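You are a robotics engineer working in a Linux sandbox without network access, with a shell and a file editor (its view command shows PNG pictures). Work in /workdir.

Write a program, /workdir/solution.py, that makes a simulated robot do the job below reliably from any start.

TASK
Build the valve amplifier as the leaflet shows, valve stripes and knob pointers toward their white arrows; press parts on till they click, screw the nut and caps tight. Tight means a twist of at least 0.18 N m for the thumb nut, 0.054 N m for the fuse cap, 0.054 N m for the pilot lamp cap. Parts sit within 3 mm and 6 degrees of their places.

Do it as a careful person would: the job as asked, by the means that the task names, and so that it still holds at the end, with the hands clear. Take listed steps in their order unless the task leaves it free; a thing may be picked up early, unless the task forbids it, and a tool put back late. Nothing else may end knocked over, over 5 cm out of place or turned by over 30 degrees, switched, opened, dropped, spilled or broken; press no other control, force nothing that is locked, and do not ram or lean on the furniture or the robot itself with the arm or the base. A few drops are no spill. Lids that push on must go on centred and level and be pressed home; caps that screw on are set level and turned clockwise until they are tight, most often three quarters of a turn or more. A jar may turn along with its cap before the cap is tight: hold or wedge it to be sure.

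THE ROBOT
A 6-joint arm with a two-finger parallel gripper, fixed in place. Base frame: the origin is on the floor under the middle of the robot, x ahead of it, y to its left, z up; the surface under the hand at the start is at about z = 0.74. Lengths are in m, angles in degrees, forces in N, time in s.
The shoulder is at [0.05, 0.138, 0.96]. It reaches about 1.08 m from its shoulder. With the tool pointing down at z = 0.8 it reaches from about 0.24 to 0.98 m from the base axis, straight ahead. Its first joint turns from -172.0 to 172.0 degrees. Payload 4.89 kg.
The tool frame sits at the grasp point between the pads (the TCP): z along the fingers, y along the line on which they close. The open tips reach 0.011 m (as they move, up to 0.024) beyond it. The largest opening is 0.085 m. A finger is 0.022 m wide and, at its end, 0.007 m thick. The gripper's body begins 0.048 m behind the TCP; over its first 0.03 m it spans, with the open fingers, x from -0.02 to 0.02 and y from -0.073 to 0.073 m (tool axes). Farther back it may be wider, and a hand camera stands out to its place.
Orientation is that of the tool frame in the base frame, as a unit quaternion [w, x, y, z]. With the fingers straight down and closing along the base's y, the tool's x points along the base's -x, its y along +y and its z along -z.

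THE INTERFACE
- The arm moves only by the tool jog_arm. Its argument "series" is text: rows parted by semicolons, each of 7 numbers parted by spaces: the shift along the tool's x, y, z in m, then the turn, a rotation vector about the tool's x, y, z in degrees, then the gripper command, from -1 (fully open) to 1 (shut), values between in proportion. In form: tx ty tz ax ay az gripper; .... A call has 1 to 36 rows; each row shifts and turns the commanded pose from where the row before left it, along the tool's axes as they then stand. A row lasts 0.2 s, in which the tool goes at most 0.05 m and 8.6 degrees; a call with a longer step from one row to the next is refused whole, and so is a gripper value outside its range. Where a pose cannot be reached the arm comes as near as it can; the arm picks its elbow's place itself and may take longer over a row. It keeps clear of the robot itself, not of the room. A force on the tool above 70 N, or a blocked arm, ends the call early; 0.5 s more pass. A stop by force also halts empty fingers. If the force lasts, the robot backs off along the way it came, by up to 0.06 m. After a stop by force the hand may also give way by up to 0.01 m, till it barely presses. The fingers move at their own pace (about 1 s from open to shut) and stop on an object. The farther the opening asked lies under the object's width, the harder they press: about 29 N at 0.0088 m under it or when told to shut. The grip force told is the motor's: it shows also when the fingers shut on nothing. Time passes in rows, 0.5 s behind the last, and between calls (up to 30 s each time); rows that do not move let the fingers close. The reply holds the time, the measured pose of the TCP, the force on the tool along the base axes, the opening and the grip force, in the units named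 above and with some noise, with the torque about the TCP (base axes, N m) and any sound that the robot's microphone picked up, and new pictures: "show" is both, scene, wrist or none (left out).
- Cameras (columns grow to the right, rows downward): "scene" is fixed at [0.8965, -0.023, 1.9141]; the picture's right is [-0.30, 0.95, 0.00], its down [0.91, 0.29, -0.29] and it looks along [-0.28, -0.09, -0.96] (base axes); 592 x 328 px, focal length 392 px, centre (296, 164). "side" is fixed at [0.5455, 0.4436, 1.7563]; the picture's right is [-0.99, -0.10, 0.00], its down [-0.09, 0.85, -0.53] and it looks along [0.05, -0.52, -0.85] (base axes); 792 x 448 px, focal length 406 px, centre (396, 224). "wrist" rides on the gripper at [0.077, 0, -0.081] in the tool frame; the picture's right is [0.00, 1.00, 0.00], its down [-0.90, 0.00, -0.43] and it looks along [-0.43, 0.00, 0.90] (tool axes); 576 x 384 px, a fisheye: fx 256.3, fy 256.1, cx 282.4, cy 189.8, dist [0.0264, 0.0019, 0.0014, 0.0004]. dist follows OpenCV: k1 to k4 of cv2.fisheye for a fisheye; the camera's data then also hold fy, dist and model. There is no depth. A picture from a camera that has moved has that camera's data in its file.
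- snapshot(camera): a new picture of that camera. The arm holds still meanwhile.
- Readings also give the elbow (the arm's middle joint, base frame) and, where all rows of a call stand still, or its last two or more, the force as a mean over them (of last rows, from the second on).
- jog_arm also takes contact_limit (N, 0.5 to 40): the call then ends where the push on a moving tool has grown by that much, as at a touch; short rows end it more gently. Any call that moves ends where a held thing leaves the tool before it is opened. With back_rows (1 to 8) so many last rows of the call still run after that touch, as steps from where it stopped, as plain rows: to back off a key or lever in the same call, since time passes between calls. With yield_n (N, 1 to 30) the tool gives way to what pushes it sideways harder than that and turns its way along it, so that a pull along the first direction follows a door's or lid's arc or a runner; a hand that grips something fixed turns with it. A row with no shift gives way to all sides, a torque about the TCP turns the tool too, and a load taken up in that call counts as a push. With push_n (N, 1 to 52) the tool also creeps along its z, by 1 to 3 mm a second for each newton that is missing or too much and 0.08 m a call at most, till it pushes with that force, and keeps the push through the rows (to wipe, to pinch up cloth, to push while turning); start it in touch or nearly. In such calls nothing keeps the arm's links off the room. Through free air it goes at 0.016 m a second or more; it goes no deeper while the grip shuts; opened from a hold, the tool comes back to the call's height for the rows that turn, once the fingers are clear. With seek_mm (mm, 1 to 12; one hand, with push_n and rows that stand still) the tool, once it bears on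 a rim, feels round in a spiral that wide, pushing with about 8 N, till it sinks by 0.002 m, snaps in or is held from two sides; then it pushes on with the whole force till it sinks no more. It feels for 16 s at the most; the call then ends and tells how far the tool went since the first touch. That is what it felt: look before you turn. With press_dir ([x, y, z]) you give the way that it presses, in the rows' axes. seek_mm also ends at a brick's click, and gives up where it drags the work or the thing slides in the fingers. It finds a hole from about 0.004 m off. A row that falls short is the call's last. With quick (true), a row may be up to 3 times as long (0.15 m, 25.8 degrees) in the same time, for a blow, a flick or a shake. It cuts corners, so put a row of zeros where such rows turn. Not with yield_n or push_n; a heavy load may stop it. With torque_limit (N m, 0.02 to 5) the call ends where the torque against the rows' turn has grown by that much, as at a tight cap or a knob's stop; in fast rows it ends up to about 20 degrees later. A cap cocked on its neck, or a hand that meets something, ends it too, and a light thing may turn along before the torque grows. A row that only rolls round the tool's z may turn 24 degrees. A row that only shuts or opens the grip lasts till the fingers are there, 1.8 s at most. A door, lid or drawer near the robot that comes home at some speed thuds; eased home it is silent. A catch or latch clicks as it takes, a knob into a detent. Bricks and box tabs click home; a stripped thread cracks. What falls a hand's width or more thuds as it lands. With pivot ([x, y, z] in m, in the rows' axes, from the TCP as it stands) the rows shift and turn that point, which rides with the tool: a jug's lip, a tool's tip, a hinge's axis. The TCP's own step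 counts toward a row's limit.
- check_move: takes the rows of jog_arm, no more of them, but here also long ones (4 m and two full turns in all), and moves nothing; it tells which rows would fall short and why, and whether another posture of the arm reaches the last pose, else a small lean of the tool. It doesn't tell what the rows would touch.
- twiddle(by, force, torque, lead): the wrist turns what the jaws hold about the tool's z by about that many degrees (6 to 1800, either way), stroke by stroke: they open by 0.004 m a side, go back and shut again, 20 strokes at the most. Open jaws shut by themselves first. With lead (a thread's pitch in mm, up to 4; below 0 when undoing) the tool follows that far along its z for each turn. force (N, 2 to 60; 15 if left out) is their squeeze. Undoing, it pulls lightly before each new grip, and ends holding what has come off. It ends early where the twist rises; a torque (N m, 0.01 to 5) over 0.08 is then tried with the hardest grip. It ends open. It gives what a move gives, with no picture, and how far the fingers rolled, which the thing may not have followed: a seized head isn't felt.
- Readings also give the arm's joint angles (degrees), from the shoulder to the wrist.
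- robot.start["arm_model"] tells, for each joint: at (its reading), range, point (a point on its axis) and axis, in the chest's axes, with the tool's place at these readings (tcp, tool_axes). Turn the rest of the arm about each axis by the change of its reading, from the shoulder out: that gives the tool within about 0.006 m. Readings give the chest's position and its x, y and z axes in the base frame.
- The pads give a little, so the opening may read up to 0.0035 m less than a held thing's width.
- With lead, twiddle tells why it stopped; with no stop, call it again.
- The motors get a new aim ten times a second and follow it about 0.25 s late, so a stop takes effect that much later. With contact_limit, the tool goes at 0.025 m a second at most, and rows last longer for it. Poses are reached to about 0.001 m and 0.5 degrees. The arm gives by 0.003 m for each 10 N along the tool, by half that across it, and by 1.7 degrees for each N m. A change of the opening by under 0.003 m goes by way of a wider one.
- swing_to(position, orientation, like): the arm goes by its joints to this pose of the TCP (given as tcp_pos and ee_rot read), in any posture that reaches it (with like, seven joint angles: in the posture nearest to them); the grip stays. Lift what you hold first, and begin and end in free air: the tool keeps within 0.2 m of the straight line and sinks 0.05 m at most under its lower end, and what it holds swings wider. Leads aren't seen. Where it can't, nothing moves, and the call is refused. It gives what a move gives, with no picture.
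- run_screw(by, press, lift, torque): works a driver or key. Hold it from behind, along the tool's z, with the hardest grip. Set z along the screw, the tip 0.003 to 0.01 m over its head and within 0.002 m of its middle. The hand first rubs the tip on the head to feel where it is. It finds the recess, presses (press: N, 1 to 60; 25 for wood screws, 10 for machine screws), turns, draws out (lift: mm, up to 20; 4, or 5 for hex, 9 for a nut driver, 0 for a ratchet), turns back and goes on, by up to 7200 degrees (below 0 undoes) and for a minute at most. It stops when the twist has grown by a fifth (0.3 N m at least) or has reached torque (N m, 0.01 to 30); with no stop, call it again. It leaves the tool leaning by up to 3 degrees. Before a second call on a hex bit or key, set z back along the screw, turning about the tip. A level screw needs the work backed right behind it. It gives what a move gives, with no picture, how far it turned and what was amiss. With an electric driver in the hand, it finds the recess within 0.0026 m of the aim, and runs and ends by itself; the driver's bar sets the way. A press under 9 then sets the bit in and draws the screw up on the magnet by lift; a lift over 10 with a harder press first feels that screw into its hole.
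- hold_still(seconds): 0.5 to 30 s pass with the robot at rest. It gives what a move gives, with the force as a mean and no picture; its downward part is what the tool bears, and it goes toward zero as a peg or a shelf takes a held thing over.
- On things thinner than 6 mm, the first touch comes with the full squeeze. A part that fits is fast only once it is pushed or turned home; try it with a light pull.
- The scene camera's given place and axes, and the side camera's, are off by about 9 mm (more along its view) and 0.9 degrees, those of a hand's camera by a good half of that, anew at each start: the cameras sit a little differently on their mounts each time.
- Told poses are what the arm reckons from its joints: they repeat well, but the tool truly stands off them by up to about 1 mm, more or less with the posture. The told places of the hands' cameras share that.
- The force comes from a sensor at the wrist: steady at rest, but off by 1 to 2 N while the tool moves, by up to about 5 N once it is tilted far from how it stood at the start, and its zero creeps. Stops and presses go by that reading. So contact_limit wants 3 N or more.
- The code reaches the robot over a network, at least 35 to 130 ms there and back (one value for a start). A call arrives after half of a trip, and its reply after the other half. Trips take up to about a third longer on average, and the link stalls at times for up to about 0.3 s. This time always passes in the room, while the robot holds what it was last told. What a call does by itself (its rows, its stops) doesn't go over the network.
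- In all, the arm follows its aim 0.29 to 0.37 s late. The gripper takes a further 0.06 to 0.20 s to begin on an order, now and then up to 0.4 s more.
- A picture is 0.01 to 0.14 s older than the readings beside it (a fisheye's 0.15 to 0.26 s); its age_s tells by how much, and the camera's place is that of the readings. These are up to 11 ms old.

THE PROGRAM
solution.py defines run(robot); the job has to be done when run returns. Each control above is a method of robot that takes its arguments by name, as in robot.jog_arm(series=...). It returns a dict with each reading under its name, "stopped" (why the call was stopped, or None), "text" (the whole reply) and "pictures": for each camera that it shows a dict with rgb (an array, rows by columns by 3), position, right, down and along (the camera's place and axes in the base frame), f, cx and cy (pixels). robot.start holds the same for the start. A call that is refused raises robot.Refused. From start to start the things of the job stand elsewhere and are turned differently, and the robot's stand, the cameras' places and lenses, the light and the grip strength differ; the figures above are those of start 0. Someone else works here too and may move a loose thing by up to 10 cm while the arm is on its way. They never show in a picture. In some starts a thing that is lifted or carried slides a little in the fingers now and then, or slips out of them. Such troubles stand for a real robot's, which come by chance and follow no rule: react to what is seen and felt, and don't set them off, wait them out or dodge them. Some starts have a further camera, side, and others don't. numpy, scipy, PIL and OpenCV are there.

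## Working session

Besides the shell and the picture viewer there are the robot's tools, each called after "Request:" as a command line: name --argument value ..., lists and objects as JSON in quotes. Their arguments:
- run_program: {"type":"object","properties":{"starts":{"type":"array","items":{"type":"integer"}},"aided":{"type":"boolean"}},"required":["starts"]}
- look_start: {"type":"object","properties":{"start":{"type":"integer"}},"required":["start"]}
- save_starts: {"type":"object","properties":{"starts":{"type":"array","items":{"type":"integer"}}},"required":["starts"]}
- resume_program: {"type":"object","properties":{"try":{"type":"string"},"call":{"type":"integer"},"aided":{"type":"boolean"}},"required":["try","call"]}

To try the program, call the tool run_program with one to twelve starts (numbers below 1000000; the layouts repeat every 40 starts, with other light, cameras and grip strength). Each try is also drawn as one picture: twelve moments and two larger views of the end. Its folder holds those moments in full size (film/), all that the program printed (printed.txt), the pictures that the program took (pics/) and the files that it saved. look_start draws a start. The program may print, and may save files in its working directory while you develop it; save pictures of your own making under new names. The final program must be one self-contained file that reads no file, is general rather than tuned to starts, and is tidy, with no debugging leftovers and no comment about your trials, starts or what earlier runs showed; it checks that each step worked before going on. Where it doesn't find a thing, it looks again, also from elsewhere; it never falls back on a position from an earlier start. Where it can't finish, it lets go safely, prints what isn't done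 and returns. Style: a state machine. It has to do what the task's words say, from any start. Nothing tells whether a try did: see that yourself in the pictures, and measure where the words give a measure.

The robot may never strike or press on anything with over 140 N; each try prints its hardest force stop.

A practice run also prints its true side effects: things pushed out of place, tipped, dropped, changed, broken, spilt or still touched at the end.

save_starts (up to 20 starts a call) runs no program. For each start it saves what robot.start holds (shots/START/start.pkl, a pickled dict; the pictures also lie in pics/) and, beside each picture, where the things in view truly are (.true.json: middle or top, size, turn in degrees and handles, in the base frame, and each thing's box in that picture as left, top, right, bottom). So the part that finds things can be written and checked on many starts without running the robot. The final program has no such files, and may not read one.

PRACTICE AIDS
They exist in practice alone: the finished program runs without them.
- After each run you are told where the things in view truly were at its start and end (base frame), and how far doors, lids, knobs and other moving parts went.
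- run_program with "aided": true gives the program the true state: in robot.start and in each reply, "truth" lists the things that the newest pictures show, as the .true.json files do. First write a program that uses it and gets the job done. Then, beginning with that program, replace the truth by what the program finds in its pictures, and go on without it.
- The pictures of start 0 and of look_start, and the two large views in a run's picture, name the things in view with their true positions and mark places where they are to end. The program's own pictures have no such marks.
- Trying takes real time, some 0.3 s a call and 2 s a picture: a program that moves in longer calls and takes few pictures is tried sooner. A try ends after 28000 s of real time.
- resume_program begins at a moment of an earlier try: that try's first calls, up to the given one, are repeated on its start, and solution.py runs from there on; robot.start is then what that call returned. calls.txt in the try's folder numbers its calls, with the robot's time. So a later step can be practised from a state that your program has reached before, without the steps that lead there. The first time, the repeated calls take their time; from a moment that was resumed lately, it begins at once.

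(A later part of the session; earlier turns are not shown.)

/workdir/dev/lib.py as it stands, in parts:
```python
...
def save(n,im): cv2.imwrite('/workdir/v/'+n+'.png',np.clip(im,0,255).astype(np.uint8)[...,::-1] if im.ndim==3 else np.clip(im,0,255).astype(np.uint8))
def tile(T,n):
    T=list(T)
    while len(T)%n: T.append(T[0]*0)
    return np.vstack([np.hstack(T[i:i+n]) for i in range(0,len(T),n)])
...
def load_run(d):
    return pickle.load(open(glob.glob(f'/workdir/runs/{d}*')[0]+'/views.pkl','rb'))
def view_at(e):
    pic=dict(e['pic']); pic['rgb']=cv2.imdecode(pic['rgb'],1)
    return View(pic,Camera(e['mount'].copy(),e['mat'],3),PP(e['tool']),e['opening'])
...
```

```bash
cd /workdir && cat src/k_kin.py src/l_world.py
```

```text
# ---------------------------------------------------------------- the arm

SHOULDER = np.array([0.06, 0.0, 0.96])
UPPER_ARM, FOREARM, WRIST_SIDE, WRIST_LINK, HAND_LENGTH = 0.425, 0.392, 0.134, 0.1, 0.242
FULL_OPENING = 0.0853
SQUEEZE, RELEASE = 0.014, 0.009   # how far the fingers are told to go under a part's width, and over it


def tip_reach(opening):
    """How far the finger tips stand beyond the TCP."""
    return float(np.interp(opening, [0.021, 0.0425, 0.064, FULL_OPENING], [0.0242, 0.0224, 0.0182, 0.0111]))


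def finger_boxes(opening):
    """Lowest and highest corners of boxes round the fingers, from the TCP, with z up the hand."""
    half, tip = opening / 2 / MM, -tip_reach(opening) / MM
    right = [((-11, half, tip), (11, half + 8, tip + 19)), ((-11, half, tip + 19), (11, half + 14, tip + 38)),
             ((-14, half, tip + 38), (14, half + 31, tip + 60)), ((-20, half, 46), (20, 60 + 0.32 * half, 80))]
    return [np.sort(np.array(box) * [1, side, 1], axis=0) * MM for box in right for side in (1, -1)]


PALM_BOX = np.array([(-30, -42, 64), (30, 42, 80)]) * MM   # what the palm hides from the camera
BODY_BOXES = np.array([[(-20, -42, 48), (20, 42, 80)], [(-22, -64, 80), (22, 64, 110)],
                       [(-38, -38, 78), (38, 38, 140)], [(-98, -20, 74), (-38, 20, 125)], [(38, -25, 85), (58, 25, 140)]]) * MM


@lru_cache(maxsize=64)
def hand_points(opening):
    """Points on the surface of the hand, from the TCP."""
    points = []
    for low, high in [*finger_boxes(opening), *BODY_BOXES]:
        step = 0.006 if low[2] < 0.02 else 0.014
        box = grid(*(np.linspace(a, b, 2 + int((b - a) / step)) for a, b in zip(low, high)))
        points.append(box[(np.isclose(box, low) | np.isclose(box, high)).sum(1) >= 1 + (box[:, 2] > low[2])])
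    return np.vstack(points)


@dataclass
class Posture:
    base: float
    elbow: float
    wrist: float
    twist: float
    spheres: np.ndarray


def base_angle(hub):
    """The first joint's angle that brings the wrist's hub to this point."""
    return heading(hub - SHOULDER) - np.degrees(np.arcsin(WRIST_SIDE / max(spacing(hub, SHOULDER), WRIST_SIDE)))


def posture(pose):
    """The elbow-up posture that reaches a tool pose with room to spare, or None."""
    tool_x, _, tool_z = pose.tool_axes.T
    hub = pose.at - HAND_LENGTH * tool_z
    if spacing(hub, SHOULDER) < 0.25:
        return None
    base = base_angle(hub)
    ahead, left = along(base), along(base + 90.0)
    link = unit(np.cross(tool_z, left))
    span = hub - WRIST_LINK * link - WRIST_SIDE * left - SHOULDER
    cosine = (span @ span - UPPER_ARM ** 2 - FOREARM ** 2) / (2 * UPPER_ARM * FOREARM)
    elbow = np.degrees(np.arccos(np.clip(cosine, -1, 1)))
    wrist = np.degrees(np.arccos(tool_z @ left))
    twist = np.degrees(np.arctan2(np.cross(tool_x, link) @ tool_z, -link @ tool_x))
    if not (15 < elbow < 152 and 35 < wrist < 145 and abs(twist) < 172):
        return None
    bend = np.radians(elbow)
    upper = np.arctan2(span @ ahead, span[2]) - np.arctan2(FOREARM * np.sin(bend), UPPER_ARM + FOREARM * np.cos(bend))
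    joint = SHOULDER + UPPER_ARM * (ahead * np.sin(upper) + UP * np.cos(upper))
    end = SHOULDER + span
    capsules = [(joint + 0.02 * left, joint + 0.14 * left, 0.06), (joint, end, 0.045),
                (end - 0.015 * left, end + 0.13 * left, 0.045), (hub - 0.11 * link, hub + 0.01 * link, 0.045),
                (hub - 0.02 * tool_z, hub + 0.11 * tool_z, 0.043)]
    spheres = [np.c_[np.linspace(a, b, 2 + int(np.linalg.norm(b - a) / 0.04)),
                     np.full(2 + int(np.linalg.norm(b - a) / 0.04), r)] for a, b, r in capsules]
    return Posture(base, elbow, wrist, twist, np.vstack(spheres))


def unwound(pose):
    """The same pose, its yaw counted the way the last joint has to turn to get there."""
    joints = posture(pose)
    if joints is None:
        return pose
    near = joints.base - joints.twist
    return replace(pose, yaw=near + wrap(pose.yaw - near))


def close(a, b, distance, angle):
    return np.linalg.norm(a.at - b.at) < distance and np.abs(a.angles - b.angles).sum() < angle


def between(start, end, step, turn=7.0):
    """Evenly spaced poses after `start`, up to and with `end`."""
    angle = np.abs(end.angles - start.angles).sum()
    count = int(np.ceil(max(np.linalg.norm(end.at - start.at) / step, angle / turn, 1) - 1e-6))
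    return [Pose(start.at + (end.at - start.at) * t, *start.angles + (end.angles - start.angles) * t)
            for t in np.arange(1, count + 1) / count]


# ---------------------------------------------------------------- what stands where

FIXTURES = np.array([(*BOLT, 3, 50), (*LAMP_HOLDER, 13, 13), (*FUSE_HOLDER, 10.3, 24),
                     *((*at, 4, 16) for at in SHAFTS), *((*at, 18.5, 12) for at in CUPS),
                     *((*at, 17, 4) for at in SOCKETS)]) * MM


FAINT = 0.22   # the least score at which a fallen part counts as seen


@dataclass(eq=False)
class Part:
    """A part of the kit. Its pose is that of its foot, with x toward its mark."""
    kind: Kind
    pose: Pose
    place: str = "loose"     # or in the rack, in the hand, lost, or on the chassis
    score: float = 0.0
    contrast: float = None   # that of its mark, once it has been seen from close by
    fallen: bool = False     # it has had a fall, and may stand or lie in any way

    def point(self, share):
        """The point of its axis at this share of its height."""
        return self.pose.to_world(UP * self.kind.height * share)

    @property
    def posts(self):
        """Upright cylinders (x, y, radius, top) that together hold it."""
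        if not self.pose.lean:
            return np.array([(*self.pose.at[:2], radius, self.pose.at[2] + top) for radius, top in self.kind.hull])
        radius, top = self.kind.radius, self.kind.radius * np.hypot(*self.pose.axes[:2, 2])
        return np.array([(x, y, radius, z + top) for x, y, z in map(self.point, np.linspace(0, 1, 7))])

    def overlaps(self, other):
        return bool((spacing(self.posts[:, None], other.posts) < self.posts[:, 2:3] + other.posts[:, 2]).any())


def box_gap(points, pose, half):
    """How far points are from a box that stands under `pose`."""
    local = pose.to_local(points)
    return np.maximum(np.max(np.abs(local[..., :2]) - half, axis=-1), local[..., 2])


class World:
    """The table, the furniture on it, and the parts."""

    def __init__(self):
        self.table = self.table_half = self.chassis = self.rack = self.leaflet = None
        self.parts = []
        self.bare = None      # points of the table with nothing on or near them at the outset
        self.clutter = None   # a function: how far places are covered by things that are no parts

    @property
    def loose(self):
        return [part for part in self.parts if part.place == "loose"]

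    def forget(self, part):
        self.parts = [other for other in self.parts if other is not part]

    def without(self, *parts):
        """A copy of the world in which these parts are missing."""
        world = copy.copy(self)
        world.parts = [part for part in self.parts if part not in parts]
        return world

    def carry_along(self, place, new):
        """Sets a new pose for the chassis or the rack; the parts on it go with it."""
        old = getattr(self, place)
        for part in self.parts:
            if part.place == place:
                part.pose = Pose(new.to_world(old.to_local(part.pose.at)), part.pose.yaw + new.yaw - old.yaw)
        setattr(self, place, new)

    def in_rack(self, slot):
        return Pose(self.rack.to_world(np.array(slot) * MM), self.rack.yaw - 90.0)

    def sort_twins(self):
        """Of a cap and a knob that look alike, the cap is the one that shows the least of a pointer."""
        def contrast(part):
            return MARK_CONTRAST + (0.01 if part.kind.mark else -0.01) if part.contrast is None else part.contrast

        for cap, knob in TWINS:
            twins = sorted((part for part in self.loose if part.kind in (cap, knob) and not part.pose.lean), key=contrast)
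            wanted = not any(part.kind is cap and part not in twins for part in self.parts)
            for rank, part in enumerate(twins):
                plain = len(twins) > 1 or part.contrast is None or part.contrast < MARK_CONTRAST
                part.kind = cap if rank == 0 and plain and wanted else knob

    def floor(self, points):
        """The height of what is under the points: the table, the rack or the chassis."""
        height = np.full(np.shape(points)[:-1], TABLE)
        for pose, half in ((self.chassis, CHASSIS_HALF), (self.rack, RACK_HALF)):
            height = np.where((np.abs(pose.to_local(points)[..., :2]) < half).all(-1), pose.at[2], height)
        return height

    def inside_table(self, points):
        return np.min(self.table_half - np.abs(self.table.to_local(points)[..., :2]), axis=-1)

    def map_table(self, plan):
        """Notes where the table is bare, and where it is covered by something other than the kit."""
        mat, seen = plan.layer("mat", TABLE)
        self.bare = plan.points[(blur(mat * seen, 5) > 0.93) & (self.inside_table(plan.points) > 0.04)][::5] + UP * TABLE
        covered = (blur(mat, 3) < 0.15) & seen & (self.floor(plan.points) == TABLE)
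        for part in self.loose:
            covered &= spacing(plan.points, part.pose.at) > part.kind.radius + 0.03
        covered = ndimage.binary_dilation(covered, iterations=4).astype(float)
        self.clutter = RegularGridInterpolator(plan.lines, covered, bounds_error=False, fill_value=1.0)

    def in_work_area(self, points):
        """On the table, within reach, and not among the things that stand past the rack."""
        past_rack = (points - self.rack.at) @ unit((self.rack.at - self.chassis.at) * [1, 1, 0])
        return (self.inside_table(points) > 0) & (past_rack < 0.14) & (spacing(points, SHOULDER) < 1.1)

    def wall_gap(self, points):
        """How far points are inside the table's edges; a wall may stand a little past any but the robot's."""
        local, robot = (self.table.to_local(p)[..., :2] for p in (points, np.zeros(3)))
        gaps, robot_gaps = (np.concatenate([self.table_half - p, self.table_half + p], -1) for p in (local, robot))
        return np.delete(gaps, robot_gaps.argmin(), axis=-1).min(-1)

    def furniture_gap(self, points):
        gaps = [np.ones(points.shape[:-1])]
        gaps += [box_gap(points, pose, half) for pose, half in ((self.chassis, CHASSIS_HALF), (self.rack, RACK_HALF)) if pose]
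        if self.leaflet:
            x, y, z = np.moveaxis(self.leaflet.to_local(points), -1, 0)
            face = (z * LEAFLET_DEPTH - y * LEAFLET_HEIGHT) / np.hypot(LEAFLET_DEPTH, LEAFLET_HEIGHT)
            gaps.append(np.max([np.abs(x) - LEAFLET_HALF, face, y - LEAFLET_DEPTH - 0.01, z - LEAFLET_HEIGHT], axis=0) - 0.004)
        return np.min(gaps, axis=0)

    def posts(self, ignoring=None):
        """Parts and fittings as upright cylinders (x, y, radius, top), but not those at the point `ignoring`."""
        things = [(part.pose.at, part.posts) for part in self.parts if part.place != "hand"]
        for x, y, radius, top in FIXTURES if self.chassis else ():
            at = self.chassis.to_world([x, y, top])
            things.append((at, [(*at[:2], radius, at[2])]))
        return np.vstack([np.zeros((0, 4)), *(rows for at, rows in things if ignoring is None or spacing(at, ignoring) > 0.008)])

    def gap(self, points, ignoring=None):
        """How far each point is from everything but the table top."""
        posts = self.posts(ignoring)
        to_posts = np.maximum(spacing(points[..., None, :], posts) - posts[:, 2], points[..., 2:] - posts[:, 3])
        return np.min([to_posts.min(-1, initial=1.0), self.furniture_gap(points), self.wall_gap(points) + 0.008], axis=0)

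    def room(self, tool, opening, ignoring=None, load=np.zeros((0, 3))):
        """The least gap round the arm, the hand and its load in a pose; below zero if it can't be there."""
        joints = posture(tool)
        if joints is None:
            return -1.0
        hand = tool.to_world(np.vstack([hand_points(round(opening, 3)), load]))
        if hand[:, 2].min() < TABLE + MM:
            return -1.0
        centres, radii = joints.spheres[:, :3], joints.spheres[:, 3]
        links = np.minimum(self.gap(centres), centres[:, 2] - TABLE) - radii - 0.008
        return float(min(self.gap(hand, ignoring).min(), links.min()))

    def in_sight(self, view, point):
        """Whether a point is in the picture, and not behind the furniture or the parts that stand on that."""
        if not view.shows(point[None])[0]:
            return False
        return self.without(*self.loose).gap(np.linspace(point, view.at, 60)[1:], point).min() > 0


def seat_point(world, step, height=None):
    return world.chassis.to_world(np.array([*step.spot, step.seat if height is None else height]) * MM)


def examine(views, world, kind, near, **spans):
    """Fits a part near this pose in the views that show it best."""
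    middle = near.to_world(UP * kind.height * 0.7)
    views = sorted((view for view in views if world.in_sight(view, middle)), key=lambda view: -view.scale(middle))[:3]
    pose, score = align(views, part_outline(kind, whole=bool(near.lean)), near, **spans)
    return Part(kind, pose, score=score * float(ramp(colour_share(views, kind, pose), -0.2, 0.5)))


def find_loose(views, world, centre, half):
    """All that looks like a loose part standing on the table, the likeliest first."""
    plan = Plan(views, centre, half, cell=0.004)
    free = (world.inside_table(plan.points) > 0.008) & (world.furniture_gap(plan.points + UP * (TABLE + 0.01)) > 0)
    found = []
    for kind in LOOSE:
        cues = [(kind.colour, 0.012, 0.6 * kind.radius)]
        if kind is CAPACITOR:
            cues = [(kind.colour, 0.028, kind.radius)]
        if kind is SHIELD:
            cues = [(kind.colour, kind.height, 0.012), ("hollow", kind.height, 0.005)]
        span = 0.008 + 0.15 * kind.height
        found += [examine(views, world, kind, Pose(point + UP * TABLE), x=span, y=span)
                  for colour, height, size in cues for point in plan.spots(colour, TABLE + height, size, free)[:12]]
    kept = []
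    for part in sorted(found, key=lambda part: -part.score):
        if not any(map(part.overlaps, kept)):
            kept.append(part)
    return kept


def find_fallen(view, world, kind, centre, half):
    """Fits of a part that may stand or lie in any way on the table, the rack or the chassis."""
    known = silhouette(view, [np.vstack([circle(radius + MM, (x, y, z), 12) for z in (world.floor(np.array([x, y, 0])), top)])
                              for x, y, radius, top in world.posts()])
    unknown = view.clear * (1 - known)
    figure = unknown * (1 - np.max([view.colours[ground] for ground in ("mat", "teal", "wood")], axis=0))
    view.colours["sought"] = unknown * view.colours[kind.colour]
    plan = Plan([view], centre[:2], (half, half), cell=0.003)
    floors, (radius, foot, top) = world.floor(plan.points), np.array(kind.band) * MM
    span, fits = 0.004 + 0.2 * (top - foot), []
    for floor in np.unique(floors):
        level = floor + min(kind.radius, kind.height)
        free = (floors == floor) & world.in_work_area(plan.points) & (world.furniture_gap(plan.points + UP * level) > 0)
        free &= (floor > TABLE) | (world.clutter(plan.points[..., :2]) < 0.5)
        for spot in plan.spots("sought", level, radius, free)[:3]:
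            ray = spot + UP * level - view.at
            for lean, yaw in [(lean, yaw) for lean in (0, *kind.tilts) for yaw in range(0, 360, 20 if lean % 180 else 360)]:
                pose = kind.resting(spot + UP * floor, yaw, lean)
                seen = pose.to_world(UP * (foot + top) / 2) - view.at
                fits.append(examine([view], world, kind, pose.shifted(ray * seen[2] / ray[2] - seen),
                                    x=span, y=0.007, yaw=12 if lean % 180 else 0))
    return [replace(fit, score=fit.score * float(ramp(snugness(view, figure, fit), -0.1, 0.7))) for fit in fits]


def find_lost(view, world, step, point, empty):
    """A step's part that has fallen: round this point, on to its own fitting, or back into the rack.

    `empty` holds the places that have already been tried for it in vain.
    """
    kind, half = step.kind, (step.entry - step.seat) / 2
    fitting = Pose(seat_point(world, step, step.seat + half), world.chassis.yaw + step.facing)
    fits = [examine([view], world, kind, fitting, x=0.002, y=0.002, z=(half + 1) * MM)]
    for slot in (world.in_rack(slot) for sort, slot in RACK_SLOTS if sort is kind):
        if all(spacing(slot.at, part.pose.at) > 0.01 for part in world.parts):
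            fits.append(examine([view], world, kind, slot, x=0.002, y=0.002))
    fits = [fit for fit in fits if fit.score > 0.3] + find_fallen(view, world, kind, point, 0.22)
    fits = [fit for fit in fits if fit.score > FAINT and all(spacing(fit.point(0.5), at) > 0.006 for at in empty)]
    return max((replace(fit, fallen=True) for fit in fits), key=lambda fit: fit.score, default=None)


def find_near(view, world, part):
    """The best fit of a part that may have rolled or toppled; where it was thought to be counts for more."""
    same = examine([view], world, part.kind, part.pose, x=0.008, y=0.008, yaw=15 if part.pose.lean % 180 else 0)
    fits = find_fallen(view, world.without(part), part.kind, part.point(0.5), 0.07)
    best = max(fits, key=lambda fit: fit.score, default=same)
    best = best if best.score > 1.08 * same.score else same
    return best if best.score > FAINT else None


def refresh(views, world, centre, half):
    """Brings the list of loose parts up to date with these views. Gives the doubtful finds."""
    for part in world.loose:
        showing = [view for view in views if world.in_sight(view, part.point(0.5))]
        bare = [sample(view.colours["mat"], view.project(circle(0.005, part.point(0.5)))).mean() > 0.8 for view in showing]
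        if bare and all(bare) and examine(showing, world, part.kind, part.pose, x=0.005, y=0.005).score < 0.3:
            world.forget(part)
    doubtful = []
    for found in find_loose(views, world, centre, half):
        same = next(filter(found.overlaps, world.loose), None)
        if found.score < 0.43:
            doubtful += [] if same else [found]
        elif not same:
            world.parts.append(found)
        elif same.kind in LOOSE and same.kind.colour == found.kind.colour and not same.pose.lean \
                and spacing(same.pose.at, found.pose.at) > 0.004:
            same.pose, same.score = found.pose, found.score
    return doubtful
```

```bash
cd /workdir && cat src/m_arm.py src/n_plan.py; cat dev/lib.py dev/seg.py dev/vs.py
```

```text
class Arm:
    """Turns poses into rows for the robot. Every move starts from the pose last measured."""

    def __init__(self, robot):
        self.robot = robot
        self.reply = robot.start
        self.opening = FULL_OPENING
        self.sounds = []

    @property
    def axes(self):
        w, x, y, z = self.reply["ee_rot"]
        return Rotation.from_quat([x, y, z, w]).as_matrix()

    @property
    def width(self):
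        return self.reply["gripper_width"]

    @property
    def pose(self):
        joints, axes = self.reply["joint angles"], self.axes
        near = joints[0] - joints[-1]
        yaw = near + wrap(heading(axes[:, 1]) - 90.0 - near)
        lean, roll = np.degrees([np.arctan2(axes[2, 0], -axes[2, 2]), np.arcsin(axes[2, 1])])
        return Pose(np.array(self.reply["tcp_pos"], float), yaw, lean, roll)

    def call(self, control, **arguments):
        try:
            self.reply = getattr(self.robot, control)(**arguments)
        except self.robot.Refused as refusal:
            raise Trouble(f"the robot refused a call ({refusal})") from refusal
        if self.reply.get("heard"):
            self.sounds.append(str(self.reply["heard"]))
        if "left the tool" in (self.reply["stopped"] or ""):
            raise Trouble("the part has slipped out of the fingers")

    def send(self, rows, **options):
        grip = float(np.clip(1 - 2 * self.opening / FULL_OPENING, -1, 1))
        series = ";".join(" ".join(f"{value:.6f}" for value in (*row, grip)) for row in rows)
        self.call("jog_arm", series=series, **options)

    def follow(self, poses, **options):
        """Goes through the poses, one to a row, and rests at the last. Tells whether it got there."""
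        poses = [*poses, poses[-1]]
        at, axes = self.pose.at, self.axes
        for chunk in np.array_split(np.arange(len(poses)), -(-len(poses) // 36)):
            rows = []
            for pose in (poses[index] for index in chunk):
                turn = Rotation.from_matrix(axes.T @ pose.tool_axes).as_rotvec(degrees=True)
                rows.append([*(pose.at - at) @ axes, *turn])
                at, axes = pose.at, pose.tool_axes
            self.send(rows, **options)
            skew = Rotation.from_matrix(axes.T @ self.axes).magnitude()
            if self.reply["stopped"] or np.linalg.norm(self.pose.at - at) > 0.012 or skew > 0.06:
                return False
        return True

    def move(self, pose, step=0.045, **options):
        return self.follow(between(self.pose, pose, step), **options)

    def settle(self, pose, **options):
        """Goes to a pose close by, and works off what the arm falls short of it."""
        for _ in range(3):
            if not self.move(pose, step=0.005, **options):
                return False
            if spacing(self.pose.at, pose.at) < 0.4 * MM and abs(self.pose.yaw - pose.yaw) < 0.5:
                break
        return True

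    def grip(self, opening):
        self.opening = float(np.clip(opening, 0, FULL_OPENING))
        self.send([[0] * 6])

    def picture(self):
        self.send([[0] * 6] * 2, show="wrist")
        return self.reply["pictures"]["wrist"]


# ---------------------------------------------------------------- planning

STEEP = 50   # a squat part that is set down at a lesser lean comes upright


@dataclass(frozen=True)
class Grasp:
    pose: Pose
    opening: float
    direct: bool = True    # the part can go to its place in this grip
    tilt: float = 0.0      # the part's lean, as seen along the tool's y
    righted: float = 0.0   # the lean in which it can be set down again


def off_floor(tool, opening, floor):
    """The tool's pose, raised if need be so that the finger tips are no lower than the floor."""
    corners = tool.to_world([(x * MM, 0, -tip_reach(opening)) for x in (-11, 11)])
    return tool.raised(max(floor - corners[:, 2].min(), 0))


def grip_pose(kind, foot, yaw, lean=0.0):
    """The tool's pose for gripping an upright part."""
    slant = np.sin(np.radians(lean))
    tips = max(kind.tips, min(kind.tips, 5) + 11 * abs(slant))
    ends = Pose(foot + UP * tips * MM - along(yaw) * 6 * MM * slant, yaw, lean)
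    return replace(ends, at=ends.to_world(UP * tip_reach(kind.width * MM)))


def fallen_grip_pose(part, yaw, lean):
    """The same for a part that has fallen over."""
    pads = Pose(part.point(0.34 if part.pose.lean > 140 else 0.66), yaw, lean)
    return replace(pads, at=pads.to_world(UP * (tip_reach(part.kind.width * MM) - 0.008)))


def holding(part_in_tool, part):
    """The tool's pose that brings a held part into the pose `part`; the held part's pose has x along the tool's."""
    turned = Pose(np.zeros(3), part.yaw, part.lean - part_in_tool.lean, -part_in_tool.roll)
    return turned.shifted(part.at - turned.to_world(part_in_tool.at))


def placing_cost(world, step, tool):
    """How awkward it is to fit a step's part with the tool ending in this pose; infinite if it can't be done."""
    turns = (0.0, -100.0, -50.0, 50.0, 100.0) if step.fastening == "screw" else (0.0,)
    room = min(world.room(replace(tool, yaw=tool.yaw + turn), step.kind.width * MM + RELEASE, seat_point(world, step))
               for turn in turns)
    if room < 0.002 or posture(tool.raised(0.08)) is None:
        return np.inf
    x, y, _ = tool.to_local(world.chassis.to_world(ARROWS)).T
    arrows = np.sum((x > -0.11) & (x < np.where(np.abs(y) > 0.045, 0.05, -0.015)) & (np.abs(y) < 0.17))
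    return 3 * ramp(room, 0.012, 0.002) + 3 * ramp(arrows, 4, 1) + 2 * ramp(abs(posture(tool).twist), 120, 170)


def free_grip(world, part, pose, now):
    """The grip in about this pose, with the opening that there is room for, and how awkward it is; or None."""
    kind = part.kind
    width = 2 * kind.radius if part.pose.lean else kind.width * MM
    floor = world.floor(part.point(0.5)) if part.pose.lean or part.place == "rack" else part.pose.at[2]
    pose = off_floor(pose, width, floor - MM)
    joints = posture(pose)
    for play in (0.008, 0.004) if joints and posture(above(pose, part)) else ():
        opening = width + 2 * play
        room = world.room(off_floor(pose, opening, floor + 0.003), opening, part.pose.at)
        if room > 0.0015 and world.room(above(pose, part), opening) > 0.0015:
            pose = unwound(pose)
            cost = 4 * ramp(room, 0.012, 0.002) + (play < 0.008) + abs(pose.yaw - now.yaw) / 150
            return Grasp(pose, opening, False), cost + ramp(abs(joints.twist), 140, 170) + 2 * ramp(joints.elbow, 28, 15)
    return None


def standing_grips(world, part, step, now, leans):
    """Grips on an upright part, with their costs. Only an upright hand can take it straight to its place."""
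    kind = part.kind
    for lean, yaw in itertools.product(leans, now.yaw + steps(177.5, 2.5 if max(leans) > 30 else 5.0)):
        if free := free_grip(world, part, grip_pose(kind, part.pose.at, yaw, lean), now):
            grasp, cost = free
            placing = np.inf if lean or kind is not step.kind else 0.0
            if kind.mark and not placing and (part.contrast is not None or part.place == "rack"):
                turned = yaw + world.chassis.yaw + step.facing - part.pose.yaw
                placing = placing_cost(world, step, grip_pose(kind, seat_point(world, step), turned))
                cost += 3 * ramp(abs(along(yaw - part.pose.yaw)[1]), 0.7, 0.9)   # a mark beside a finger reads badly
            if kind.mark == "stripe":
                cost += 12 * ramp(abs(wrap(yaw + 180 - part.pose.yaw)), 15, 75)
            yield replace(grasp, direct=placing < np.inf), cost + min(placing, 20) + abs(lean) / 10 + (lean < 0)


def fallen_grips(world, part, now, leans, righting):
    """Grips across a fallen part; with `righting`, only those in which the wrist can stand it up or lay it down."""
    tilt, lying = part.pose.lean, part.kind.tilts[0]
    for lean, yaw, side in itertools.product(leans, part.pose.yaw + steps(180.0 * (tilt == 180), 15.0), (1, -1)):
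        left = max(tilt - lean - (44 if side > 0 else 55), 0) if righting else tilt
        if righting and left > STEEP:
            if tilt < 180:
                continue
            left = lying
        if free := free_grip(world, part, fallen_grip_pose(part, yaw + 90 * (1 - side), side * lean), now):
            yield replace(free[0], tilt=side * tilt, righted=side * left), free[1] + abs(lean) / 10 + left / 2


def righting_grips(world, part, now):
    return fallen_grips(world, part, now, (45, 50, 55, 60), True)


def plan_grasp(world, part, step, now, failed):
    """The best grip on a part: one that takes it toward its place if that can be had, else any that is free."""
    def cost(grip):
        pose = grip[0].pose
        return grip[1] + 15 * sum(close(pose, other, 0.03, 25) for other in failed)

    if part.pose.lean:
        choices = righting_grips(world, part, now), fallen_grips(world, part, now, steps(45, 15), False)
    else:
        choices = (standing_grips(world, part, step, now, leans)
                   for leans in ((0,), (12, -12, 22, -22), (32, -32, 38, -38), (43, -43, 46, -46, 50, 55)))
    best = (min(grips, key=cost, default=None) for grips in choices)
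    return next((grip[0] for grip in best if grip), None)


def in_the_way(world, part, step, now):
    """The loose parts that leave no room to grip this one, and can be gripped themselves."""
    others = [other for other in world.loose if other is not part]
    grasp = plan_grasp(world.without(*others), part, step, now, ())
    for other in sorted(others, key=lambda other: spacing(other.pose.at, part.pose.at)) if grasp else ():
        alone = world.without(*(rest for rest in others if rest is not other))
        if not free_grip(alone, part, grasp.pose, now) and plan_grasp(world, other, step, now, ()):
            yield other


def above(grip, part):
    """Where the hand waits over a part, its tips clear of all that may stand round it."""
    return grip.at_height(max(part.posts[:, 3].max() + 0.012, TABLE + 0.078) + 0.024)


def drawn_in(pose, shift):
    """The pose shifted, and turned as far as need be to keep the last joint well within its range."""
    base = base_angle(pose.at + shift)
    return replace(pose.shifted(shift), yaw=float(np.clip(pose.yaw, base - 155.0, base + 155.0)))


def lifted(pose, height):
    """The pose raised toward a height, as far as the arm reaches; from the very edge of its range, drawn in a little."""
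    if posture(pose) is None:
        pose = drawn_in(pose, -0.006 * along(heading(pose.at)))
    while pose.at[2] < height - 1e-6 and posture(higher := pose.at_height(min(height, pose.at[2] + 0.01))):
        pose = higher
    return pose


def plan_route(world, start, goal, opening, load):
    """The corners of a free way from start to goal: up, across, and down; lower and shorter ways first."""
    home = along(np.clip((heading(start.at) + heading(goal.at)) / 2, -45, 15)) * 0.56
    low = max(start.at[2], goal.at[2])
    heights = [low, *(z for z in np.arange(0.88, 1.17, 0.04) if z > low + 0.015)]
    ways = sorted(itertools.product((0.0, 0.25, 0.6, 1.0), heights), key=lambda way: way[1] + 0.2 * way[0])
    for margin, (inward, height) in itertools.product((0.025, 0.008), ways):
        ends = [lifted(pose, height) for pose in (start, goal)]
        turns = [drawn_in(pose.at_height(height), (home - pose.at) * [inward, inward, 0]) if inward else pose for pose in ends]
        corners = [start, ends[0], *turns, ends[1], goal]
        tight = min(0.008, *(world.room(pose, opening, load=load) for pose in ends))
        if tight > 0 and all(world.room(pose, opening, load=load) >
                             np.clip(0.3 * min(spacing(pose.at, end.at) for end in ends), 0.7 * tight, margin)
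                             for a, b in zip(corners[1:4], corners[2:5]) for pose in between(a, b, 0.015)):
            return corners
    return None


def vantage(world, point, side=0.0):
    """A free pose from which the camera sees a point well, if there is one."""
    for back, height, swing in itertools.product((0.04, 0.14, 0.24, 0.34), (0.99, 1.07), (0.0, 30.0, -30.0)):
        yaw = heading(point) + side + swing
        slant = np.degrees(np.arctan2(back + 0.077, height + 0.081 - point[2]))
        pose = Pose(point - along(yaw) * back, yaw, min(0.0, 22.0 - slant)).at_height(height)
        if world.room(pose, FULL_OPENING) > 0.025 and posture(pose).elbow > 28:
            return pose
    return None


def search_points(world, hints, centre):
    """Where to look for a part: at the hints, then over the table from `centre` outward, but not past the rack."""
    table = world.table.to_world(grid(*(steps(half - 0.12, 0.2) for half in world.table_half), [0.0]))
    points = np.vstack([*hints, centre, table[np.argsort(spacing(table, centre))]])
    return points[world.in_work_area(points)]
import glob,pickle,sys,time
for _f in sorted(glob.glob('/workdir/src/*.py')): exec(compile(open(_f).read(),_f,'exec'))
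def datasets(pat='runs/01[45]_*'):
    for d in sorted(glob.glob(pat)):
        try: T,L=pickle.load(open(d+'/log.pkl','rb'))
        except FileNotFoundError: continue
        T=list(T)
        for l in L:
            for t in l[5] or []:
                if not any(spacing(t['centre'],u['centre'])<0.005 for u in T): T.append(t)
        yield d,T,L
def save(n,im): cv2.imwrite('/workdir/v/'+n+'.png',np.clip(im,0,255).astype(np.uint8)[...,::-1] if im.ndim==3 else np.clip(im,0,255).astype(np.uint8))
def tile(T,n):
    T=list(T)
    while len(T)%n: T.append(T[0]*0)
    return np.vstack([np.hstack(T[i:i+n]) for i in range(0,len(T),n)])
def views_of(L,cam=None):
    cam=cam or Camera()
    V=[View(l[1],cam,Pose(l[2],l[3],l[4]),FULL_OPENING) for l in L]
    cam.mat=mat_tint(V[3])
    return V,cam
def world_of(d,L):
    m,mat,ta,ty,half,ca,cy,ra,ry,la,ly=pickle.load(open('/workdir/dev/fixed.pkl','rb'))[d]
    V,cam=views_of(L,Camera(m,mat,4)); W=World(); W.table=Pose(ta,ty); W.table_half=half; W.chassis=Pose(ca,cy); W.rack=Pose(ra,ry); W.leaflet=Pose(la,ly)
    return V,W
KINDS={k.name:k for k in [s.kind for s in STEPS]}
def PP(t): return t and Pose(*t)
def load_run(d):
    return pickle.load(open(glob.glob(f'/workdir/runs/{d}*')[0]+'/views.pkl','rb'))
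def view_at(e):
    pic=dict(e['pic']); pic['rgb']=cv2.imdecode(pic['rgb'],1)
    return View(pic,Camera(e['mount'].copy(),e['mat'],3),PP(e['tool']),e['opening'])
def world_at(e):
    W=World(); W.table=PP(e['table'][0]); W.table_half=e['table'][1]; W.chassis=PP(e['chassis']); W.rack=PP(e['rack']); W.leaflet=PP(e['leaflet'])
    W.parts=[Part(KINDS[n],PP(p),{'table':'loose'}.get(pl,pl)) for n,p,pl in e['parts']]
    return W
def overlay(v,kind,pose,half=45,z=2.5,col=(0,255,0),im=None,c=None):
    c=v.project(pose.to_world(UP*kind.height/2)).astype(int) if c is None else c
    if im is None: im=cv2.resize(cv2.getRectSubPix(v.rgb,(2*half,2*half),(c[0]-0.5,c[1]-0.5)),None,fx=z,fy=z,interpolation=cv2.INTER_CUBIC)
    pts,_=part_outline(kind,bool(pose.lean))(v,pose)
    for p in ((v.project(pose.to_world(pts))-c+half+0.5)*z-0.5)[::2]: cv2.circle(im,tuple(np.round(p).astype(int)),0,col,-1)
    return im
import sys,re,glob
run=sys.argv[1]; L=open(glob.glob(f'/workdir/runs/{run}')[0]+'/trace.txt').read().splitlines()
for step in sys.argv[2:]:
    on=False; out=[]
    for l in L:
        if l[:1].isdigit():
            on=l.split()[0]==step
            if on:
                m=re.search(r' (\w+) #(\d+) .*?at(\[.*?\]) y(\S+) l(\S+)(.*)',l); s=m[1]
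                p=re.search(r'part(\[.*?\]) s(\S+)',l)
                out.append(s[:6]+m[2]+(p[1].replace('0.','.')+p[2][1:] if p and s=='approach' else f'(y{m[4]} l{m[5]})' if s in('pick',) else ''))
        elif on and ('TROUBLE' in l or 'DROPPED' in l or 'GIVEUP' in l):
            m=re.search(r"'centre': (\[.*?\])",l)
            out.append('<'+(' '.join(l.split()[1:3])+(m[1] if m else '') if 'DROPPED' in l else l.strip().replace('TROUBLE ','')[:45])+'>')
    s=' '.join(o for o in out if not o.startswith('recove') and 'test drop' not in o); s=re.sub(r'(search\d+ )(search\d+ )+',lambda m:m[1][:-1]+f'x{m[0].count("search")} ',s)
    print(run,step,':',s[:int(__import__('os').environ.get('N',900))])
exec(open('/workdir/dev/lib.py').read())
T=[]
for spec in sys.argv[1:]:
    run,ns=spec.split(':'); R=load_run(run)
    for n in ns.split(','):
        e=min(R,key=lambda e:abs(e['n']-int(n))); v=view_at(e); im=v.rgb.copy()
        for name,p,pl in e['parts']:
            if pl!='hand': cv2.circle(im,tuple(v.project(PP(p).to_world(UP*KINDS[name].height/2)).astype(int)),2,(0,255,0),-1)
        im=im[10:300,90:470].copy(); cv2.putText(im,f"{run[-2:]} {e['n']} {e['state']} {e['part'] and e['part'][0]}",(2,14),0,0.5,(255,255,0),1); T.append(im)
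save('a',tile(T,min(len(T),4)))
```

```bash
cd /workdir && awk '/^17 /{p=1} /^18 /{p=0} p' runs/028_start44/trace.txt | grep -v "settle\|down " | cut -c1-150 | head -90; echo; awk '/^13 /{p=1} /^14 /{p=0} p' runs/028_start65/trace.txt | grep -v "settle\|down " | cut -c1-150 | head -60
```

```text
17 small valve approach #343 t1050 r762 at[0.527 -0.430 0.893] y-61 l-1 w37.0 part[0.684 -0.146 0.747] s1.00
      inspect_racked d[-0.5 0.1 0.0] yaw0.1 lean0.0,0.0 s0.88
      inspect_racked d[-0.1 -0.2 0.0] yaw0.0 lean0.0,0.0 s0.71
      mark 166.6 c0.90
17 small valve pick #345 t1055 r766 at[0.685 -0.147 0.855] y-42 l0 w43.6 part[0.684 -0.146 0.747] s1.00
17 small valve aim #351 t1066 r770 at[0.684 -0.146 0.844] y-42 l0 w27.7 h-19.3 held[0.4 0.0 -67.2]
      measure_held d[0.7 0.3 0.0] yaw0.0 lean0.0,0.0 s0.44
      measure_held d[0.3 0.2 0.6] yaw0.0 lean0.0,0.0 s0.44
      measure_held d[0.5 -0.0 -1.8] yaw0.0 lean2.1,0.0 s0.45
      mark 163.0 c0.16
   TROUBLE the small valve does not show well in the fingers
17 small valve recover #353 t1072 r775 at[0.478 -0.476 0.890] y-35 l0 w27.7 h26.5 held[0.4 0.0 -67.2]
17 small valve aim #353 t1072 r775 at[0.478 -0.476 0.890] y-35 l0 w27.7 h26.5 held[0.4 0.0 -67.2]
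      measure_held d[0.2 0.2 -0.0] yaw0.0 lean0.0,0.0 s0.43
      measure_held d[-0.3 0.3 1.2] yaw0.0 lean0.0,0.0 s0.43
      measure_held d[3.8 0.0 -4.3] yaw0.0 lean-5.8,0.0 s0.48
      mark 162.7 c0.14
   TROUBLE the small valve does not show well in the fingers
17 small valve recover #355 t1075 r778 at[0.476 -0.475 0.890] y-34 l-0 w27.7 h26.7 held[0.4 0.0 -67.2]
      #359 jog F[-0.2 -0.5 0.8] w27.7 h-50.8 row 14: touch 
17 small valve approach #361 t1089 r785 at[0.345 -0.344 0.862] y-34 l0 w36.3 part[0.345 -0.345 0.740] s1.00
17 small valve approach #363 t1091 r789 at[0.345 -0.345 0.847] y-34 l-0 w43.6 part[0.326 -0.339 0.758] s0.28
17 small valve pick #365 t1096 r793 at[0.286 -0.313 0.843] y-34 l0 w47.5 part[0.326 -0.340 0.758] s0.40
      #372 jog F[0.1 -0.6 0.5] w27.7 h-38.6 row 16: touch 
17 small valve approach #374 t1118 r803 at[0.283 -0.332 0.821] y10 l0 w36.3 part[0.330 -0.324 0.758] s0.40
17 small valve pick #376 t1122 r806 at[0.274 -0.335 0.842] y10 l-45 w48.5 part[0.330 -0.323 0.758] s0.61
      #387 jog F[0.8 2.2 0.0] w27.7 h-56.5 row 16: touch 
17 small valve approach #389 t1151 r820 at[0.280 -0.328 0.848] y10 l48 w36.3 part[0.270 -0.330 0.740] s0.61
      mark 123.7 c0.02
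17 small valve approach #391 t1155 r824 at[0.270 -0.330 0.847] y10 l0 w43.6 part[0.269 -0.329 0.740] s0.57
      mark -113.5 c-0.05
17 small valve approach #393 t1166 r830 at[0.270 -0.330 0.847] y-225 l0 w43.6 part[0.269 -0.329 0.740] s0.66
      mark 175.6 c-0.03
17 small valve approach #395 t1172 r835 at[0.269 -0.329 0.847] y-145 l0 w43.6 part[0.269 -0.329 0.740] s0.71
      mark 168.3 c0.80
17 small valve pick #397 t1178 r841 at[0.269 -0.329 0.847] y-35 l-0 w43.6 part[0.269 -0.329 0.740] s0.64
17 small valve aim #401 t1187 r845 at[0.269 -0.329 0.837] y-35 l-0 w27.7 h-26.2 held[0.2 0.0 -67.3]
      measure_held d[0.1 0.4 0.0] yaw0.0 lean0.0,0.0 s0.43
      measure_held d[0.1 0.4 0.0] yaw0.0 lean0.0,0.0 s0.43
      measure_held d[4.0 0.0 -5.9] yaw0.0 lean-4.8,0.0 s0.46
      mark 163.3 c0.16
   TROUBLE the small valve does not show well in the fingers
17 small valve recover #403 t1193 r849 at[0.477 -0.475 0.889] y-37 l-0 w27.7 h26.2 held[0.2 0.0 -67.3]
17 small valve aim #403 t1193 r849 at[0.477 -0.475 0.889] y-37 l-0 w27.7 h26.2 held[0.2 0.0 -67.3]
      measure_held d[0.4 0.5 0.0] yaw0.0 lean0.0,0.0 s0.40
      measure_held d[0.3 0.4 0.2] yaw0.0 lean0.0,0.0 s0.39
      measure_held d[4.3 0.0 -5.1] yaw0.0 lean-5.2,0.0 s0.43
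      mark 163.2 c0.15
   TROUBLE the small valve does not show well in the fingers
17 small valve recover #405 t1195 r851 at[0.476 -0.475 0.888] y-36 l-0 w27.7 h25.2 held[0.2 0.0 -67.3]
      #409 jog F[0.4 -0.2 0.1] w27.7 h-49.5 row 13: touch 
17 small valve approach #411 t1209 r858 at[0.345 -0.344 0.864] y-36 l0 w36.3 part[0.345 -0.345 0.740] s0.64
17 small valve approach #413 t1212 r863 at[0.345 -0.346 0.847] y-36 l-0 w43.6 part[0.331 -0.331 0.758] s0.28
17 small valve pick #415 t1216 r867 at[0.294 -0.301 0.842] y-39 l0 w47.5 part[0.331 -0.331 0.758] s0.42
      #424 jog F[-0.1 -0.1 0.5] w27.7 h-38.5 row 16: touch 
17 small valve approach #426 t1240 r878 at[0.283 -0.331 0.820] y6 l-0 w36.3 part[0.330 -0.326 0.758] s0.42
17 small valve pick #428 t1244 r882 at[0.273 -0.332 0.843] y6 l-45 w47.5 part[0.332 -0.325 0.758] s0.60
      #437 jog F[0.6 1.7 0.3] w28.1 h-56.3 row 16: touch 
17 small valve approach #439 t1270 r894 at[0.282 -0.329 0.847] y5 l48 w37.0 part[0.270 -0.330 0.740] s0.60
      mark 169.2 c0.81
17 small valve pick #441 t1274 r899 at[0.270 -0.331 0.848] y6 l-0 w43.9 part[0.270 -0.330 0.740] s0.60
17 small valve aim #445 t1283 r902 at[0.270 -0.330 0.836] y6 l-0 w28.1 h-26.2 held[0.3 -0.0 -66.0]
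      measure_held d[-0.1 0.5 0.0] yaw0.0 lean0.0,0.0 s0.55
      measure_held d[-0.1 0.4 -0.1] yaw0.0 lean0.0,0.0 s0.55
      measure_held d[0.2 -0.0 0.7] yaw0.0 lean-1.0,0.0 s0.53
      mark 169.9 c1.17
      relocate d[-0.1 -0.2 0.0] yaw-0.03
17 small valve insert #447 t1289 r906 at[0.476 -0.475 0.888] y-38 l-0 w28.1 h26.2 held[0.2 0.5 -66.0]
      measure_held d[0.3 0.2 -0.0] yaw0.0 lean0.0,0.0 s0.50
      mark 168.9 c1.09
      #454 jog F[0.4 -0.4 0.4] w28.1 h-10.4 row 6: touch heard=snap
17 small valve press #454 t1299 r915 at[0.476 -0.476 0.852] y-37 l-0 w28.1 h-10.4 held[0.5 0.7 -66.0]
17 small valve release #455 t1301 r917 at[0.476 -0.476 0.852] y-37 l-0 w28.1 h-10.4 held[0.5 0.7 -66.0]
17 small valve check #457 t1304 r919 at[0.476 -0.475 0.892] y-37 l-0 w37.0
      relocate d[-0.0 0.4 0.0] yaw-0.02
      check d[0.0 0.0 -0.1] yaw0.0 lean0.0,0.0 s0.52
      mark 169.3 c0.74

13 rectifier valve approach #282 t857 r640 at[0.662 -0.079 0.886] y-64 l0 w38.3 part[0.698 0.329 0.747] s1.00
      inspect_racked d[0.2 0.2 0.0] yaw0.0 lean0.0,0.0 s0.71
      inspect_racked d[0.6 0.0 0.0] yaw0.0 lean0.0,0.0 s0.66
      mark -149.3 c0.61
13 rectifier valve pick #284 t862 r645 at[0.700 0.329 0.891] y-9 l0 w56.3 part[0.699 0.329 0.747] s1.00
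13 rectifier valve aim #288 t871 r649 at[0.699 0.329 0.865] y11 l-0 w40.0 h-18.8 held[-0.4 0.0 -87.5]
      measure_held d[1.4 -0.3 0.0] yaw0.0 lean0.0,0.0 s0.57
      measure_held d[1.1 -0.3 0.4] yaw0.0 lean0.0,0.0 s0.57
      measure_held d[1.7 0.0 -0.5] yaw0.0 lean0.2,0.0 s0.54
      measure_held d[1.2 0.1 0.0] yaw0.0 lean0.2,0.3 s0.58
      mark -170.0 c1.20
      relocate d[-0.1 0.1 0.0] yaw0.03
13 rectifier valve insert #290 t878 r654 at[0.732 -0.054 0.910] y-12 l0 w40.0 h26.4 held[1.0 -0.3 -87.5]
      measure_held d[0.1 0.1 -0.0] yaw0.0 lean0.0,0.0 s0.45
      mark -169.5 c1.06
      #294 jog F[3.1 -0.1 -1.7] w40.0 h-10.5 row 6: touch heard=snap
13 rectifier valve press #294 t885 r661 at[0.731 -0.053 0.873] y-12 l-0 w40.0 h-10.5 held[1.1 -0.2 -87.5]
13 rectifier valve release #295 t888 r663 at[0.731 -0.053 0.873] y-12 l-0 w40.0 h-10.5 held[1.1 -0.2 -87.5]
13 rectifier valve check #297 t892 r665 at[0.730 -0.053 0.929] y-12 l-0 w48.4
      relocate d[-0.0 0.2 0.0] yaw-0.01
      check d[0.0 -0.1 2.7] yaw0.0 lean0.0,0.0 s0.45
13 rectifier valve regrip #298 t893 r666 at[0.730 -0.053 0.929] y-12 l-0 w48.4
13 rectifier valve withdraw #303 t901 r670 at[0.730 -0.053 0.874] y-11 l0 w40.0 h-10.6 held[0.6 0.0 -88.2]
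      #304 jog F[0.0 0.2 0.3] w40.0 h-10.6 row 4: touch 
13 rectifier valve release #304 t902 r671 at[0.730 -0.053 0.874] y-11 l0 w40.0 h-10.6 held[0.6 0.0 -88.2]
13 rectifier valve check #306 t905 r672 at[0.731 -0.053 0.929] y-11 l0 w48.8
      relocate d[-0.1 -0.1 0.0] yaw0.01
      check d[-0.0 -0.1 3.3] yaw0.0 lean0.0,0.0 s0.43
13 rectifier valve regrip #307 t906 r673 at[0.731 -0.053 0.929] y-11 l0 w48.8
13 rectifier valve withdraw #312 t914 r677 at[0.731 -0.054 0.873] y-11 l0 w40.0 h-10.6 held[-0.1 0.0 -87.4]
      #313 jog F[-0.2 0.7 0.0] w40.0 h-10.6 row 4: touch 
13 rectifier valve release #313 t916 r678 at[0.731 -0.053 0.873] y-11 l0 w40.0 h-10.6 held[-0.1 0.0 -87.4]
13 rectifier valve check #315 t919 r679 at[0.731 -0.053 0.929] y-11 l0 w48.4
      relocate d[-0.1 -0.2 0.0] yaw-0.02
      check d[-0.0 -0.1 3.3] yaw0.0 lean0.0,0.0 s0.42
      mark -170.5 c0.64
```

```bash
cd /workdir && python3 - <<'E'
exec(open('/workdir/dev/lib.py').read())
R=load_run('028_start44'); T=[]
for n in (345,353,355,361,363,397,403,411,447):
    e=min(R,key=lambda e:abs(e['n']-n)); v=view_at(e)
    im=cv2.resize(v.rgb[110:290,190:380],None,fx=2,fy=2,interpolation=cv2.INTER_CUBIC); cv2.putText(im,f"{e['n']} {e['state']}",(2,14),0,0.5,(255,255,0),1); T.append(im)
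save('a',tile(T,5))
E
```

```text
(no output)
```

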